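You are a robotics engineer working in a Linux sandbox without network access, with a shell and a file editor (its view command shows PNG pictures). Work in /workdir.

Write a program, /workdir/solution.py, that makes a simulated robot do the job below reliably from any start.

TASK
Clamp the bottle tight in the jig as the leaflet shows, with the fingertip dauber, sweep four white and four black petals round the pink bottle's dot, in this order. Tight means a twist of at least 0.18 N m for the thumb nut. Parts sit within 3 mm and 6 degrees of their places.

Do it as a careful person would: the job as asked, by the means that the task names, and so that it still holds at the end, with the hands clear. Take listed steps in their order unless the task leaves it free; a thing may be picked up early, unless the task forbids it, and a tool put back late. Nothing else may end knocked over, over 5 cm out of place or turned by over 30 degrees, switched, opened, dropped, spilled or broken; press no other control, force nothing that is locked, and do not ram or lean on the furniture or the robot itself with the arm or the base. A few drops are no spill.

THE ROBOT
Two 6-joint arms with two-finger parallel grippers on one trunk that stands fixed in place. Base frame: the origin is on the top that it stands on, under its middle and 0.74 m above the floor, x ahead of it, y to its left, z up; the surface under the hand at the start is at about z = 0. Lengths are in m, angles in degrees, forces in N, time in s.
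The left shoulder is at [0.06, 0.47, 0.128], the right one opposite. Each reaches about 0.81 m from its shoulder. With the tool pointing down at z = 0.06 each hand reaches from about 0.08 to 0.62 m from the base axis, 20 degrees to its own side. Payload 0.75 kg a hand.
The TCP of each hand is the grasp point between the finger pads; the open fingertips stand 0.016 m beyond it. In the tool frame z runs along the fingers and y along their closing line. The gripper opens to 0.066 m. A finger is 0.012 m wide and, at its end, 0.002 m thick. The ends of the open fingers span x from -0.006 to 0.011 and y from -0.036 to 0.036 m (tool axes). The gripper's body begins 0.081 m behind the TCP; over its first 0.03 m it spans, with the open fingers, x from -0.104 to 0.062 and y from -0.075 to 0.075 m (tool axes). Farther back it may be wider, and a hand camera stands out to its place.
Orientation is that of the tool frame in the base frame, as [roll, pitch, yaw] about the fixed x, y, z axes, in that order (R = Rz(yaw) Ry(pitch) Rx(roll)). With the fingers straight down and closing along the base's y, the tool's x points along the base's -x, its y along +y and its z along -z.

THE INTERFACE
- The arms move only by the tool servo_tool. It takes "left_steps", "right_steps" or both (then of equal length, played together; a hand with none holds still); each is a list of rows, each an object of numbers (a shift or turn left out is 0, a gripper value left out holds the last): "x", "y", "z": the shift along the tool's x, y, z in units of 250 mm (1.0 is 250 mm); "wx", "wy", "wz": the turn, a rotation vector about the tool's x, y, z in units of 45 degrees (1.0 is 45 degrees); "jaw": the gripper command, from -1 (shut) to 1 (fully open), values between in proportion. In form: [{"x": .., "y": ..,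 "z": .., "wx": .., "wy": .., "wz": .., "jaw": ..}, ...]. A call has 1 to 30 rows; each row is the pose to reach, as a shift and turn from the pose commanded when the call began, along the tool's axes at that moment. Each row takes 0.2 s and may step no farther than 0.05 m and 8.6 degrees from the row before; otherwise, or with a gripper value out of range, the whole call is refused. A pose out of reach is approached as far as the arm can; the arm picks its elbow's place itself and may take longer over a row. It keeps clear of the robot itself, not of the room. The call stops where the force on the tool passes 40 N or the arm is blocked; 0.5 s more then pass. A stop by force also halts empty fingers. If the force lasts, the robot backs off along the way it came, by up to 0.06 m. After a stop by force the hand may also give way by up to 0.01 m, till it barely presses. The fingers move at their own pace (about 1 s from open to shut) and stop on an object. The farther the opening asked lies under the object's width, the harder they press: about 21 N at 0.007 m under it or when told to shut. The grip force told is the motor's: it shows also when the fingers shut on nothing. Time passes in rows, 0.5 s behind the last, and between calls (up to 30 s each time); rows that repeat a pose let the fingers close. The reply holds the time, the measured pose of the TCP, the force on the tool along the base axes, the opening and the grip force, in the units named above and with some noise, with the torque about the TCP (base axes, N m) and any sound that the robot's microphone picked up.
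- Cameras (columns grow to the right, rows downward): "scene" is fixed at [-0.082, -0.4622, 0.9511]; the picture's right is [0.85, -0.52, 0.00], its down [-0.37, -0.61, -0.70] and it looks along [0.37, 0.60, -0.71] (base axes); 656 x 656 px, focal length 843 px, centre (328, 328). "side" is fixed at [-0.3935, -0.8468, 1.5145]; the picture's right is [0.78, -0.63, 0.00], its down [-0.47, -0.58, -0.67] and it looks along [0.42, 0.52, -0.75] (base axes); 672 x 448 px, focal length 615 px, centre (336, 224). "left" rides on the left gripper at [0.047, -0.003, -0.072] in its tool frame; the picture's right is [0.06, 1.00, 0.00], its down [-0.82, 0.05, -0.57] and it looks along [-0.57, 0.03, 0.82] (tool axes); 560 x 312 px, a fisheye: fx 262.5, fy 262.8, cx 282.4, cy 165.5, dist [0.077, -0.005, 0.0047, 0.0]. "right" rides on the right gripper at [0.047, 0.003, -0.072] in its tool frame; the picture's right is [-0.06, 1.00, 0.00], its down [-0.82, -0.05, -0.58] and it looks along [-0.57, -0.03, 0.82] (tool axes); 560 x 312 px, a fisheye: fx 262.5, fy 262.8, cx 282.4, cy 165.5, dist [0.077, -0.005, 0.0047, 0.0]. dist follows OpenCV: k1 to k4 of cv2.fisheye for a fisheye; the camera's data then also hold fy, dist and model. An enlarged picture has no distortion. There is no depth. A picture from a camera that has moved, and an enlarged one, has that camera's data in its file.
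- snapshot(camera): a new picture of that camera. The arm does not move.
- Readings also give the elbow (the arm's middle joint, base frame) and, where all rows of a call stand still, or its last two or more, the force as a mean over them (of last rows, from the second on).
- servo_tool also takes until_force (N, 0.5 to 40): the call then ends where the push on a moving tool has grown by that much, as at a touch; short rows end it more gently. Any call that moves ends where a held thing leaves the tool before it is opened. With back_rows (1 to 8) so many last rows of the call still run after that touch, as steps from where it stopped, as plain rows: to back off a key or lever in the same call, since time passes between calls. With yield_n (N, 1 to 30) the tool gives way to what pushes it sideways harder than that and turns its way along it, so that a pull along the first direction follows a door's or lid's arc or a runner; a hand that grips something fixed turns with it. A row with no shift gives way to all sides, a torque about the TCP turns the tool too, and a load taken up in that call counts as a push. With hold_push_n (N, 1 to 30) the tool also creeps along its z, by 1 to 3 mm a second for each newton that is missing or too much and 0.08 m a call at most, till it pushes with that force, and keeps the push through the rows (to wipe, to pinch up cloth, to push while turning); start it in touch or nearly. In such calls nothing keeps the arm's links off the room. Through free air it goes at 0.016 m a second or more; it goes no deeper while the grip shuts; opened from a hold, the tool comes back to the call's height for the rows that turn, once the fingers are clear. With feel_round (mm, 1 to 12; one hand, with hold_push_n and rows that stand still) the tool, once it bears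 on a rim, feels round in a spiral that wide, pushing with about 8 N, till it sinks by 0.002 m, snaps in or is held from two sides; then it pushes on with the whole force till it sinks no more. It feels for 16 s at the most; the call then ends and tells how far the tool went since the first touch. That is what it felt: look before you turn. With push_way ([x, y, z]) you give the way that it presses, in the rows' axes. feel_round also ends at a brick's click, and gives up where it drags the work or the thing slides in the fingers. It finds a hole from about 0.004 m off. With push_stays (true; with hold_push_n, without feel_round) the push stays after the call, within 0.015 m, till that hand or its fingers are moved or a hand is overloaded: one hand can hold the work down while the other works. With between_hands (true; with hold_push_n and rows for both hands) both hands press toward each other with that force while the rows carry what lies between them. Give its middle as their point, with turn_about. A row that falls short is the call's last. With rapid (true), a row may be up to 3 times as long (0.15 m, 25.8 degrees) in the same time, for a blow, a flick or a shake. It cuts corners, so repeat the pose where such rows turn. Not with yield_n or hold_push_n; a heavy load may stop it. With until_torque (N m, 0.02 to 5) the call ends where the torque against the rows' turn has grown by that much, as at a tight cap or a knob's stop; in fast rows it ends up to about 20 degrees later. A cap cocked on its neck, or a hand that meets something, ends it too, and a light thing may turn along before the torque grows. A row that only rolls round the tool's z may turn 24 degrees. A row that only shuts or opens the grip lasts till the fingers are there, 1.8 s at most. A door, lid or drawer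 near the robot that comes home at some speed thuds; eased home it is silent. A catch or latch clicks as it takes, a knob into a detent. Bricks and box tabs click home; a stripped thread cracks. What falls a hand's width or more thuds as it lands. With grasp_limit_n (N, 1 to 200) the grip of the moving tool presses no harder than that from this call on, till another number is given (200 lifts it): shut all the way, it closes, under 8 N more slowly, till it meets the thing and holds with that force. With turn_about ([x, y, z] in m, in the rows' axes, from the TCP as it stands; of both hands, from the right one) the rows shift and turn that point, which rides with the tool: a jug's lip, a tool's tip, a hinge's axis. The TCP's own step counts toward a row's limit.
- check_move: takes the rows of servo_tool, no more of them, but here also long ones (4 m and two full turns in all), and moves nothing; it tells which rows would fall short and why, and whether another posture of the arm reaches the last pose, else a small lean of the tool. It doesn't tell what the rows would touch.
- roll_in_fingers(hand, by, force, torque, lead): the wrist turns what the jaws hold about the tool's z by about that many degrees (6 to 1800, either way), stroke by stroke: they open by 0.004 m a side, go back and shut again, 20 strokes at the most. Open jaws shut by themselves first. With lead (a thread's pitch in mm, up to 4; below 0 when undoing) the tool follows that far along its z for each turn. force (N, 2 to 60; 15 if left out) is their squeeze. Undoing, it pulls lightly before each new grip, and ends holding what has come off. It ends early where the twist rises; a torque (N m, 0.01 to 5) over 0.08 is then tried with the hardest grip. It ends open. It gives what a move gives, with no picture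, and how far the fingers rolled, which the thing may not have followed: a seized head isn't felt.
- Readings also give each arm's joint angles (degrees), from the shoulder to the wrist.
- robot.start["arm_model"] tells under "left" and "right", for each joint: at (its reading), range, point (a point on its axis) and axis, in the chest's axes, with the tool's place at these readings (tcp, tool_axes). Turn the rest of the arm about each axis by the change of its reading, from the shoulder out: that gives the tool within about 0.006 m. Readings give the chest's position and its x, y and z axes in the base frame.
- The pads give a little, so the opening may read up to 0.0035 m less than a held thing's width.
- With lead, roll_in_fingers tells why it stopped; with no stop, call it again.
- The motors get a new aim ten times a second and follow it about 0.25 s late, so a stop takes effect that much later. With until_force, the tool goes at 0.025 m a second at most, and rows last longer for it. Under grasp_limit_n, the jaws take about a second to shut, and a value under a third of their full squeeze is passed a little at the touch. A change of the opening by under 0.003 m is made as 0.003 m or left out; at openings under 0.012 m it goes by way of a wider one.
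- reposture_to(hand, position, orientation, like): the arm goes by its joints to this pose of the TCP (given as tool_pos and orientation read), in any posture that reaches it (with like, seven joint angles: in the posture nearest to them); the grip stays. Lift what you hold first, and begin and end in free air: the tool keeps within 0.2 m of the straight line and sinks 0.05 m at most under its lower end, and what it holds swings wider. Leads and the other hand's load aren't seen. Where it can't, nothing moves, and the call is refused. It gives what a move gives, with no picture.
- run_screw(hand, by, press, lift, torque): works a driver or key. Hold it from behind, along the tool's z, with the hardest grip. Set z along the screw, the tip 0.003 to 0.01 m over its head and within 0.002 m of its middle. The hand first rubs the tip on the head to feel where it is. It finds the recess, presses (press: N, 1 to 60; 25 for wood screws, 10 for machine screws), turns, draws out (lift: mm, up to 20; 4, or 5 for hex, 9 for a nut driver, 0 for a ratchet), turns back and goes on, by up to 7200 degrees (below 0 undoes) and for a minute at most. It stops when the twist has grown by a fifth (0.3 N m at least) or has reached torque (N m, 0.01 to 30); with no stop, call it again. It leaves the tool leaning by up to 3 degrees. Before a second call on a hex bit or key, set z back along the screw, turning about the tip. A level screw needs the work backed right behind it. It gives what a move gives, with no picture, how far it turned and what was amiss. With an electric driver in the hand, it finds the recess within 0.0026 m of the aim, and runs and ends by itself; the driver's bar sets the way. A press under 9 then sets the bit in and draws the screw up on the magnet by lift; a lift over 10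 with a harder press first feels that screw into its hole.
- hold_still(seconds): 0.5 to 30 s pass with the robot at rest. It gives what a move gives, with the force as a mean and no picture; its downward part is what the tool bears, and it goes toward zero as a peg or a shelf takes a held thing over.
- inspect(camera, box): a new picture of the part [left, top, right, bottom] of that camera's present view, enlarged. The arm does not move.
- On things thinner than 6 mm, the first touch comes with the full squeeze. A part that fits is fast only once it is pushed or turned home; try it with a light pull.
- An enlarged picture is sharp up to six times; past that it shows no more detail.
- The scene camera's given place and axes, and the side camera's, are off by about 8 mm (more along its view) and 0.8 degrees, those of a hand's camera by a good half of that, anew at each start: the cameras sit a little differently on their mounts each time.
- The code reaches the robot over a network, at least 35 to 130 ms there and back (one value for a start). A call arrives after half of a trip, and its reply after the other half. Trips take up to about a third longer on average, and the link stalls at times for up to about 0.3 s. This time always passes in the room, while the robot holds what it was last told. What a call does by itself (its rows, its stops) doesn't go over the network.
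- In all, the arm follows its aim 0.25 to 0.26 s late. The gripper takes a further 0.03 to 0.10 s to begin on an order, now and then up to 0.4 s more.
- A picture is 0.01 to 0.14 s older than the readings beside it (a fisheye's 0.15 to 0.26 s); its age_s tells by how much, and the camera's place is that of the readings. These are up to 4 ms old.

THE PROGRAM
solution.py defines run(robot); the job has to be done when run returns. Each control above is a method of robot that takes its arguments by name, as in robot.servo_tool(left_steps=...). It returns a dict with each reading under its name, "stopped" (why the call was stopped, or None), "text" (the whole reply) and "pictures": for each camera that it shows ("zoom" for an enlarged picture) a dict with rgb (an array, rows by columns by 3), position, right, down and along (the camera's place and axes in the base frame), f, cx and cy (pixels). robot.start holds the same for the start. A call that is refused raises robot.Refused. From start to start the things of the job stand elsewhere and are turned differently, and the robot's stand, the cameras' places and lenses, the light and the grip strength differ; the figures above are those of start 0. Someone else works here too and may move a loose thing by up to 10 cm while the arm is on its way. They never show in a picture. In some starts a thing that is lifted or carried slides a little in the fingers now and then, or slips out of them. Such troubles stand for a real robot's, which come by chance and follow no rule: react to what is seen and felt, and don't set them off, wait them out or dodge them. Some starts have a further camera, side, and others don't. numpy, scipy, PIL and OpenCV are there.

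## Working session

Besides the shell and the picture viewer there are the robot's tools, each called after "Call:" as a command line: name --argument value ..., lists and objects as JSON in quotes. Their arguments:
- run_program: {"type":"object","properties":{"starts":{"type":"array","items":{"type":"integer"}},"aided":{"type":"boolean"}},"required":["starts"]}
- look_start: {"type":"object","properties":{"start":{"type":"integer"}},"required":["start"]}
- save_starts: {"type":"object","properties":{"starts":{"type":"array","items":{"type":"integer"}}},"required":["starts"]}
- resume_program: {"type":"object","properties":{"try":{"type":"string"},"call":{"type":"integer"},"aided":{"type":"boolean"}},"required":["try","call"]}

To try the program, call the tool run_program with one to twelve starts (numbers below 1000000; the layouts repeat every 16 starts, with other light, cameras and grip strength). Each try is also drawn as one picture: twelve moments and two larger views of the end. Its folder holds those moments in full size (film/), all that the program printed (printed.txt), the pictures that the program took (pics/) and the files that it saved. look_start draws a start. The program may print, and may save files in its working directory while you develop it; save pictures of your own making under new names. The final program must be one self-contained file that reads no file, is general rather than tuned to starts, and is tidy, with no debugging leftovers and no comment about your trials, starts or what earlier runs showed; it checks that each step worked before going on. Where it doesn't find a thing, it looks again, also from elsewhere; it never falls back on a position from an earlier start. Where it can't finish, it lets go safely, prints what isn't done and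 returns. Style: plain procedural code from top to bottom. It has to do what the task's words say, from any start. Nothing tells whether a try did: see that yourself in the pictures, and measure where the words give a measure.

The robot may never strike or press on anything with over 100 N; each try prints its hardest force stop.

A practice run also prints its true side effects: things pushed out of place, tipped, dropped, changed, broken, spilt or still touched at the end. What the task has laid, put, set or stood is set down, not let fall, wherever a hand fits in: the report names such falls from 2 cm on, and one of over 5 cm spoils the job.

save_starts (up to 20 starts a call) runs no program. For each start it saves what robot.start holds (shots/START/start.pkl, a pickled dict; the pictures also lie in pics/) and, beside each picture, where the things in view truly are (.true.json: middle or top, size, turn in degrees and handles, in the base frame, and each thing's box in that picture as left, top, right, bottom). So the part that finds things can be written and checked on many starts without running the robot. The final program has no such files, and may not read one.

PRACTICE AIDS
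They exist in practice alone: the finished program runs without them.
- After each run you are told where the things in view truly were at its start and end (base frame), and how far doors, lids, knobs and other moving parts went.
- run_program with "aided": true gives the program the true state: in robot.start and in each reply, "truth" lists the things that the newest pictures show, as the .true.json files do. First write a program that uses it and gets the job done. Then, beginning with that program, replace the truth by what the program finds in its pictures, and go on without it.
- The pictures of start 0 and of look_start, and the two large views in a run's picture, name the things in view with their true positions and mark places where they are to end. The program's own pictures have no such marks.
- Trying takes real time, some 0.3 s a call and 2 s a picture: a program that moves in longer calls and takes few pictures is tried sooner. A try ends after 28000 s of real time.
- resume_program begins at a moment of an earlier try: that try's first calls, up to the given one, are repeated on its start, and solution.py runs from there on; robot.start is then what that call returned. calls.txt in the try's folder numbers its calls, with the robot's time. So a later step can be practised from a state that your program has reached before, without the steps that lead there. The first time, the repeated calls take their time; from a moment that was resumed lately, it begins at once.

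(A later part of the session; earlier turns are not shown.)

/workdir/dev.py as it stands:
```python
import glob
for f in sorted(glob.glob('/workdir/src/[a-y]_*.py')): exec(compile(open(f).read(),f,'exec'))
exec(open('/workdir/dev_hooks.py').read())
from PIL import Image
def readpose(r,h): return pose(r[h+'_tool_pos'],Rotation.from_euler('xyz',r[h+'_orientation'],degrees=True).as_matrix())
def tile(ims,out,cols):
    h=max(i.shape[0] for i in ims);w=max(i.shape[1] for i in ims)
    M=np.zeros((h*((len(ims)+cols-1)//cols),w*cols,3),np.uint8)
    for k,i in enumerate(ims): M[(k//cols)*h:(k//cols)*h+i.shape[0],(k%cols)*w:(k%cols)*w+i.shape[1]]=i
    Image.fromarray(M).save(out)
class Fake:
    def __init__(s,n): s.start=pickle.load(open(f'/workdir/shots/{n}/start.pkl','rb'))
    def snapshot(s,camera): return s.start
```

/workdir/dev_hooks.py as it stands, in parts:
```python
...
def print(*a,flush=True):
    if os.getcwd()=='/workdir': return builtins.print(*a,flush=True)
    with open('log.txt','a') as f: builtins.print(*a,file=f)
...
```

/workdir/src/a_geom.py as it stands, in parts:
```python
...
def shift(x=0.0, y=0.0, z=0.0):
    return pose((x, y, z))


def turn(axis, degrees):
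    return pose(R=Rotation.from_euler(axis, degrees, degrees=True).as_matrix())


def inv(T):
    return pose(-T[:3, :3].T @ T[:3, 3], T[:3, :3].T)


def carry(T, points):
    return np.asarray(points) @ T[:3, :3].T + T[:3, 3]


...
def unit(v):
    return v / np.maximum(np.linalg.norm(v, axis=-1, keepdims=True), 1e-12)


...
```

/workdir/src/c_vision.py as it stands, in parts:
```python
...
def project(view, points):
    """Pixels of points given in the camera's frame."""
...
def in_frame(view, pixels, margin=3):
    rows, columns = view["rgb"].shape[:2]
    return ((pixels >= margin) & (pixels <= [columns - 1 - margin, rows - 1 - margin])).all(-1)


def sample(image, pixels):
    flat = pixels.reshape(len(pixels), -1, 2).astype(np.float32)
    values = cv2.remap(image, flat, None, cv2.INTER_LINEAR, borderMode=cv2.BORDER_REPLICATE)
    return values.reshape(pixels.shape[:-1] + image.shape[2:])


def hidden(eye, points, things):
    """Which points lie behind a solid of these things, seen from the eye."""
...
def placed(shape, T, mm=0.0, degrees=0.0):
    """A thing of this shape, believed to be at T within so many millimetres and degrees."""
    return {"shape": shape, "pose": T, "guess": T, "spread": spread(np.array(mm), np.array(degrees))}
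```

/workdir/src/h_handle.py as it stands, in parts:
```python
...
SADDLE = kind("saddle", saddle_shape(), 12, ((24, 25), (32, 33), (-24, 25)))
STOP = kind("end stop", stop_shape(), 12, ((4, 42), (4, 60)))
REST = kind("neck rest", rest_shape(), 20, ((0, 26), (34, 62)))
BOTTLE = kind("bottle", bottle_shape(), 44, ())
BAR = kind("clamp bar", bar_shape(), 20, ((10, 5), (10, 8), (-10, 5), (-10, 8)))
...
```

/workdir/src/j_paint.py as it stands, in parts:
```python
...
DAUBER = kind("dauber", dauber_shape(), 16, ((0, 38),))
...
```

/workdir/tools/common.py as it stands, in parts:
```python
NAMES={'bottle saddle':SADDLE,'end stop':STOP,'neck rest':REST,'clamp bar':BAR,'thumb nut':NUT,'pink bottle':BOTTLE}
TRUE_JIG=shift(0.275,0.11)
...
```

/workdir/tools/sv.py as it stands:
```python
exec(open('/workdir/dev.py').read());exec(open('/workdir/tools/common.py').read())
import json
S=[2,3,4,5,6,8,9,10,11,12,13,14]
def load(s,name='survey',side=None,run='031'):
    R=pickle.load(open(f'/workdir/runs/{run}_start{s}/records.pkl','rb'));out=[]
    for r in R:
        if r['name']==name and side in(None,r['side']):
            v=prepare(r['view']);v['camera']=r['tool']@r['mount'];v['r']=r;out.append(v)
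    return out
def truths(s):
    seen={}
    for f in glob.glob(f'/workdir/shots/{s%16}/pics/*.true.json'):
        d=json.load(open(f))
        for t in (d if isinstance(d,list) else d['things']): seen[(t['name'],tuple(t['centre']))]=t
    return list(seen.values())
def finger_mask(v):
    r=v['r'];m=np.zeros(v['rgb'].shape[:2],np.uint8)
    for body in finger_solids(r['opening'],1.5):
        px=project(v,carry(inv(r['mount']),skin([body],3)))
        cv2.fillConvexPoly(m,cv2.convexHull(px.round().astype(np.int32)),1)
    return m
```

View /tmp/m.png

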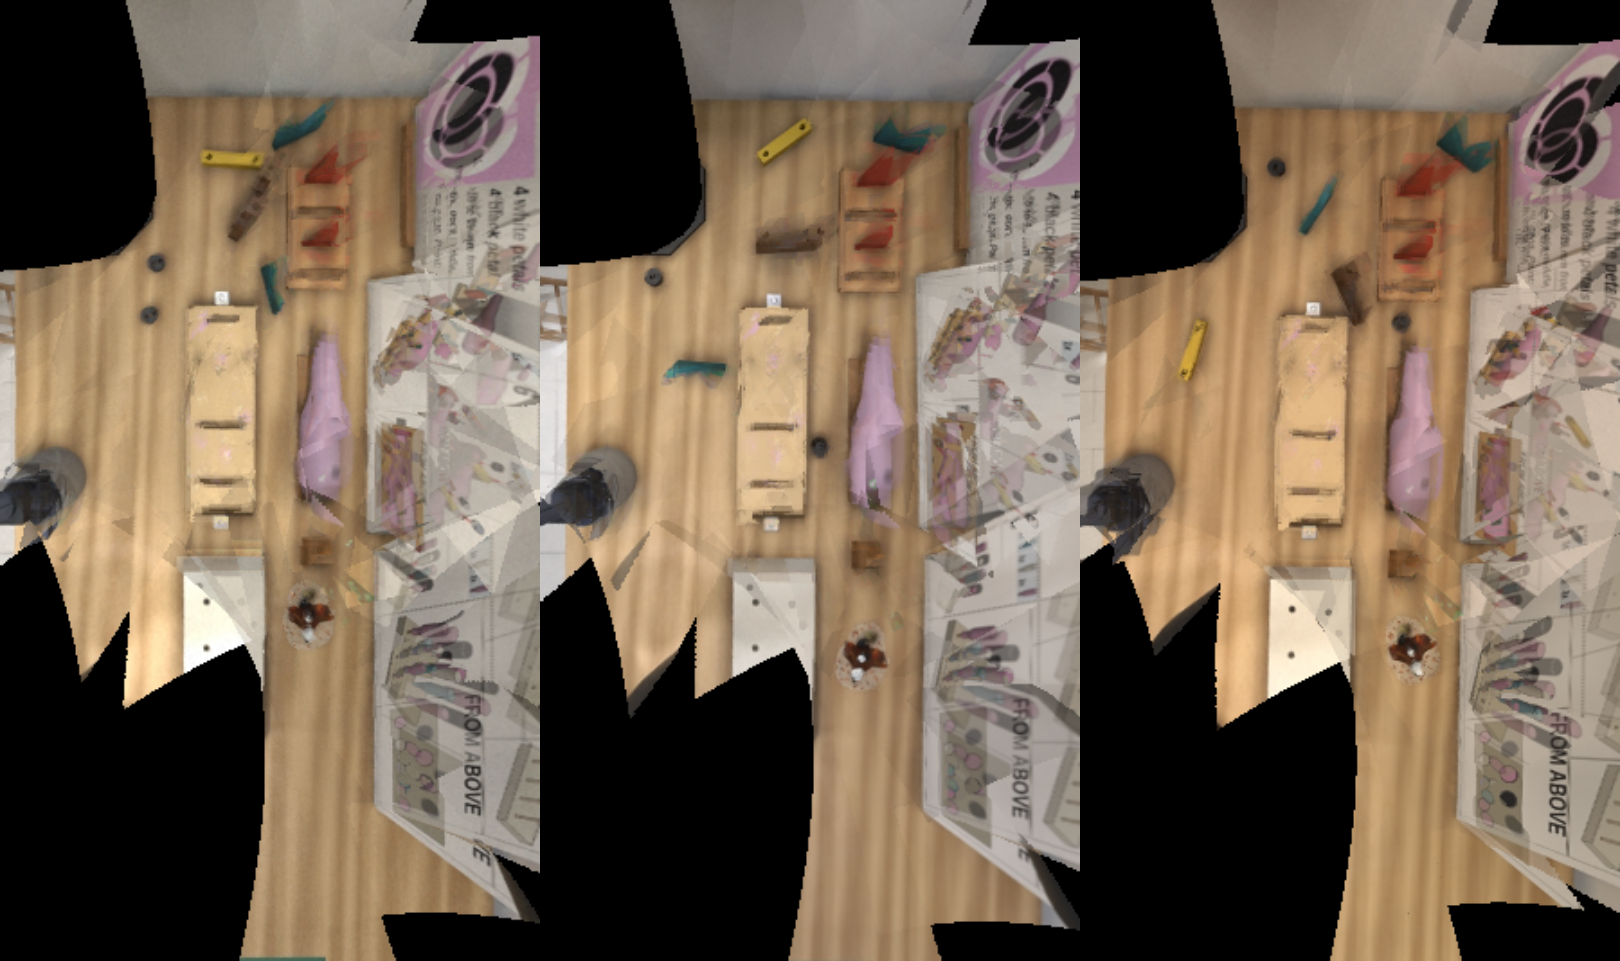

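View /tmp/m2.png

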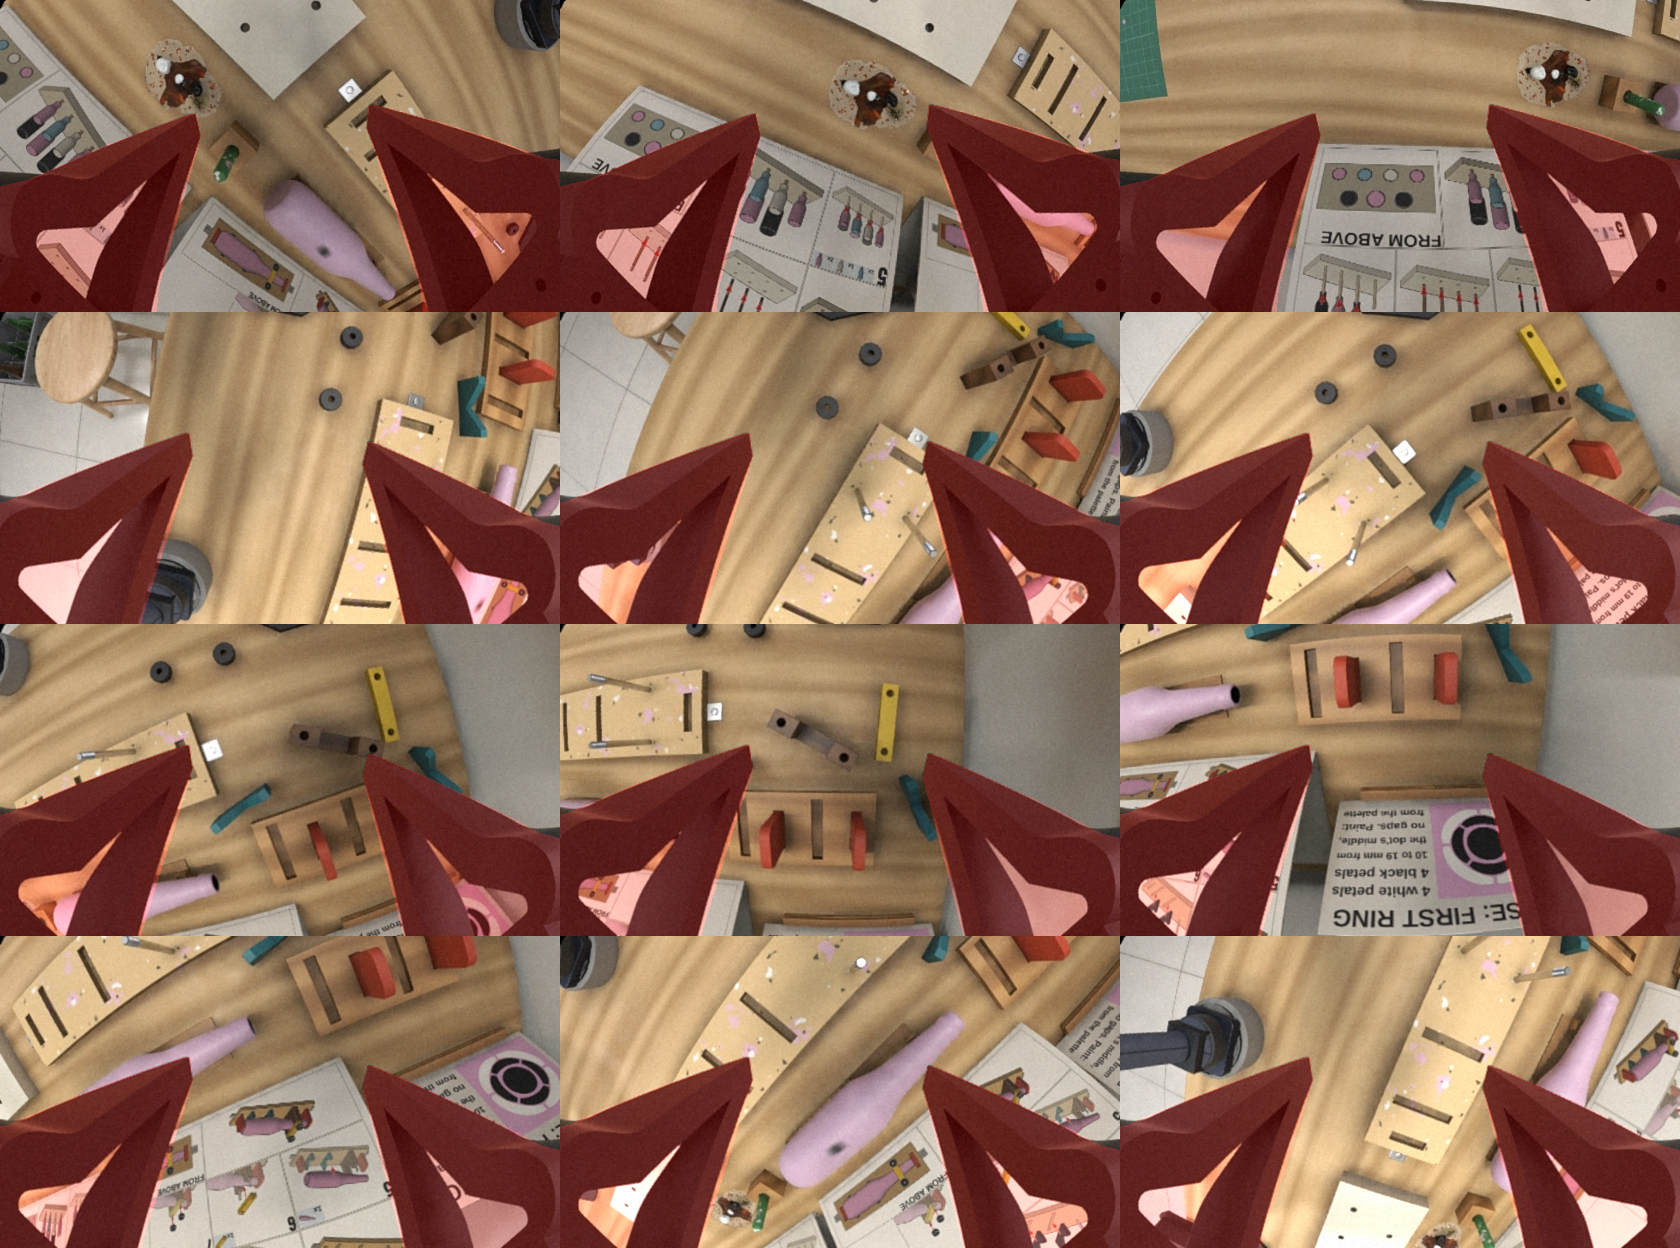

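```bash
cd /workdir; cat >> tools/sv.py <<'E'
def true_parts(s,jig):
    F=jig@inv(TRUE_JIG);out=[]
    for t in truths(s):
        k=NAMES.get(t['name'],DAUBER if 'dauber' in t['name'] else None)
        if k:
            T=shift(t['centre'][0],t['centre'][1],t['foot_top_z'][0])@turn('z',t['yaw']+90) if k is not BOTTLE else shift(*t['centre'])@turn('z',-90)
            out.append({**placed(k['shape'],F@T),'kind':k})
    return out
E
cat > /tmp/v1.py <<'E'
exec(open('/workdir/tools/sv.py').read())
import collections
D=collections.defaultdict(list)
for s in S:
    V=load(s);jig=V[0]['r']['jig'];F=jig@inv(TRUE_JIG);P=true_parts(s,jig)
    ws=[]
    for v in V:
        m=finger_mask(v);im=v['image'];c=im[m==0];warm=c[:,0]-c[:,2]
        wood=np.median(c[(warm>0.3)&(warm<0.9)&(c[:,1]>c[:,2])],0);ws.append([wood.mean(),wood[0]-wood[1],wood[1]-wood[2]])
        def add(name,pts):
            q=carry(inv(v['camera']),pts);px=project(v,q);ok=in_frame(v,px)&(unit(q)[:,2]>.4)
            if ok.sum()<5: return
            ok[ok]=sample(m,px[ok])==0
            if ok.sum()<5: return
            c=sample(im,px[ok])-wood;D[name].append(np.c_[c.mean(1),c[:,0]-c[:,1],c[:,1]-c[:,2]])
        for p in P:
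            sk=p['kind']['skin'];mid=sk.mean(0)
            pts=carry(p['pose'],mid+(sk-mid)*([.9,.2,.8] if p['kind'] in(SADDLE,REST,STOP,BAR) else .6))
            add(p['kind']['name'],pts[~hidden(v['camera'][:3,3],pts,[o for o in P if o is not p])])
        g=lambda xs,ys,z:carry(F,np.array([(x,y,z) for x in np.linspace(*xs,10) for y in np.linspace(*ys,10)]))
        for name,pts in(('table',g((.08,.2),(.1,.25),0)),('table2',g((.25,.5),(.3,.6),0)),('rack',g((.385,.475),(.32,.5),.014)),('wall',g((.25,.5),(.64,.7),0)),('leaflet',g((.55,.7),(-.4,.25),0)),('jig',g((.23,.32),(0,.25),.018))):
            add(name,pts[~hidden(v['camera'][:3,3],pts,P)])
    print(s,np.array(ws)[:3].mean(0),np.array(ws)[3:].min(0),np.array(ws)[3:].max(0))
for k,d in D.items():
    d=np.concatenate(d);print('%-11s'%k,*[np.percentile(d[:,i],[3,15,50,85,97]) for i in range(3)])
E
python3 /tmp/v1.py
```

```text
2 [5.1 0.2 0.3] [4.89 0.18 0.28] [5.28 0.22 0.29]
3 [4.95 0.18 0.27] [4.9  0.17 0.27] [5.2  0.22 0.29]
4 [5.12 0.21 0.28] [5.09 0.13 0.24] [5.33 0.15 0.27]
5 [5.01 0.17 0.26] [4.99 0.14 0.24] [5.22 0.19 0.27]
6 [5.09 0.17 0.27] [5.01 0.13 0.23] [5.21 0.16 0.25]
8 [4.95 0.19 0.24] [4.87 0.17 0.25] [5.14 0.21 0.27]
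9 [5.11 0.16 0.27] [5.   0.15 0.26] [5.23 0.19 0.28]
10 [5.   0.15 0.25] [4.85 0.11 0.25] [5.12 0.16 0.26]
11 [4.97 0.21 0.31] [4.82 0.22 0.29] [5.13 0.25 0.32]
12 [4.96 0.22 0.33] [5.03 0.21 0.32] [5.24 0.26 0.34]
13 [5.04 0.2  0.31] [4.9  0.23 0.31] [5.18 0.27 0.33]
14 [5.17 0.2  0.32] [5.01 0.15 0.26] [5.21 0.19 0.29]
saddle      [-0.97 -0.83 -0.58 -0.35 -0.16] [-0.73 -0.68 -0.59 -0.48 -0.35] [-0.34 -0.33 -0.3  -0.25 -0.21]
end stop    [-0.94 -0.8  -0.65 -0.34 -0.16] [0.43 0.48 0.55 0.62 0.65] [-0.11 -0.07 -0.02  0.01  0.04]
bottle      [0.03 0.15 0.27 0.47 0.55] [-0.11 -0.06 -0.03 -0.01  0.01] [-0.38 -0.38 -0.37 -0.35 -0.33]
dauber      [-1.   -0.84 -0.66 -0.32 -0.12] [-0.52 -0.48 -0.39 -0.17  0.03] [-0.14 -0.    0.11  0.16  0.2 ]
table       [-0.16 -0.02  0.13  0.26  0.34] [-0.05 -0.03 -0.02  0.    0.01] [-0.05 -0.04 -0.02 -0.    0.01]
table2      [-0.59 -0.29 -0.11  0.03  0.18] [-0.05 -0.02  0.01  0.07  0.12] [-0.08 -0.02  0.01  0.05  0.1 ]
rack        [-0.87 -0.48 -0.13  0.05  0.21] [-0.02  0.02  0.07  0.12  0.22] [-0.07 -0.02  0.04  0.09  0.14]
leaflet     [-0.75 -0.29  0.14  0.31  0.44] [-0.18 -0.15 -0.13  0.02  0.09] [-0.37 -0.26 -0.22 -0.14  0.02]
jig         [-0.32  0.12  0.25  0.41  0.47] [-0.14 -0.09 -0.04 -0.02  0.01] [-0.24 -0.09 -0.03 -0.01  0.02]
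neck rest   [-1.35 -0.93 -0.65 -0.28 -0.08] [-0.06 -0.02  0.05  0.12  0.15] [-0.2  -0.16 -0.07  0.03  0.07]
thumb nut   [-1.38 -1.   -0.7  -0.48 -0.25] [-0.2  -0.18 -0.16 -0.12 -0.04] [-0.31 -0.29 -0.27 -0.23 -0.13]
clamp bar   [-0.89 -0.5  -0.1   0.06  0.15] [-0.07 -0.04 -0.02  0.02  0.07] [0.31 0.4  0.51 0.64 0.76]
wall        [-0.12 -0.01  0.09  0.16  0.21] [-0.2  -0.18 -0.16 -0.14 -0.13] [-0.27 -0.25 -0.23 -0.22 -0.21]
```

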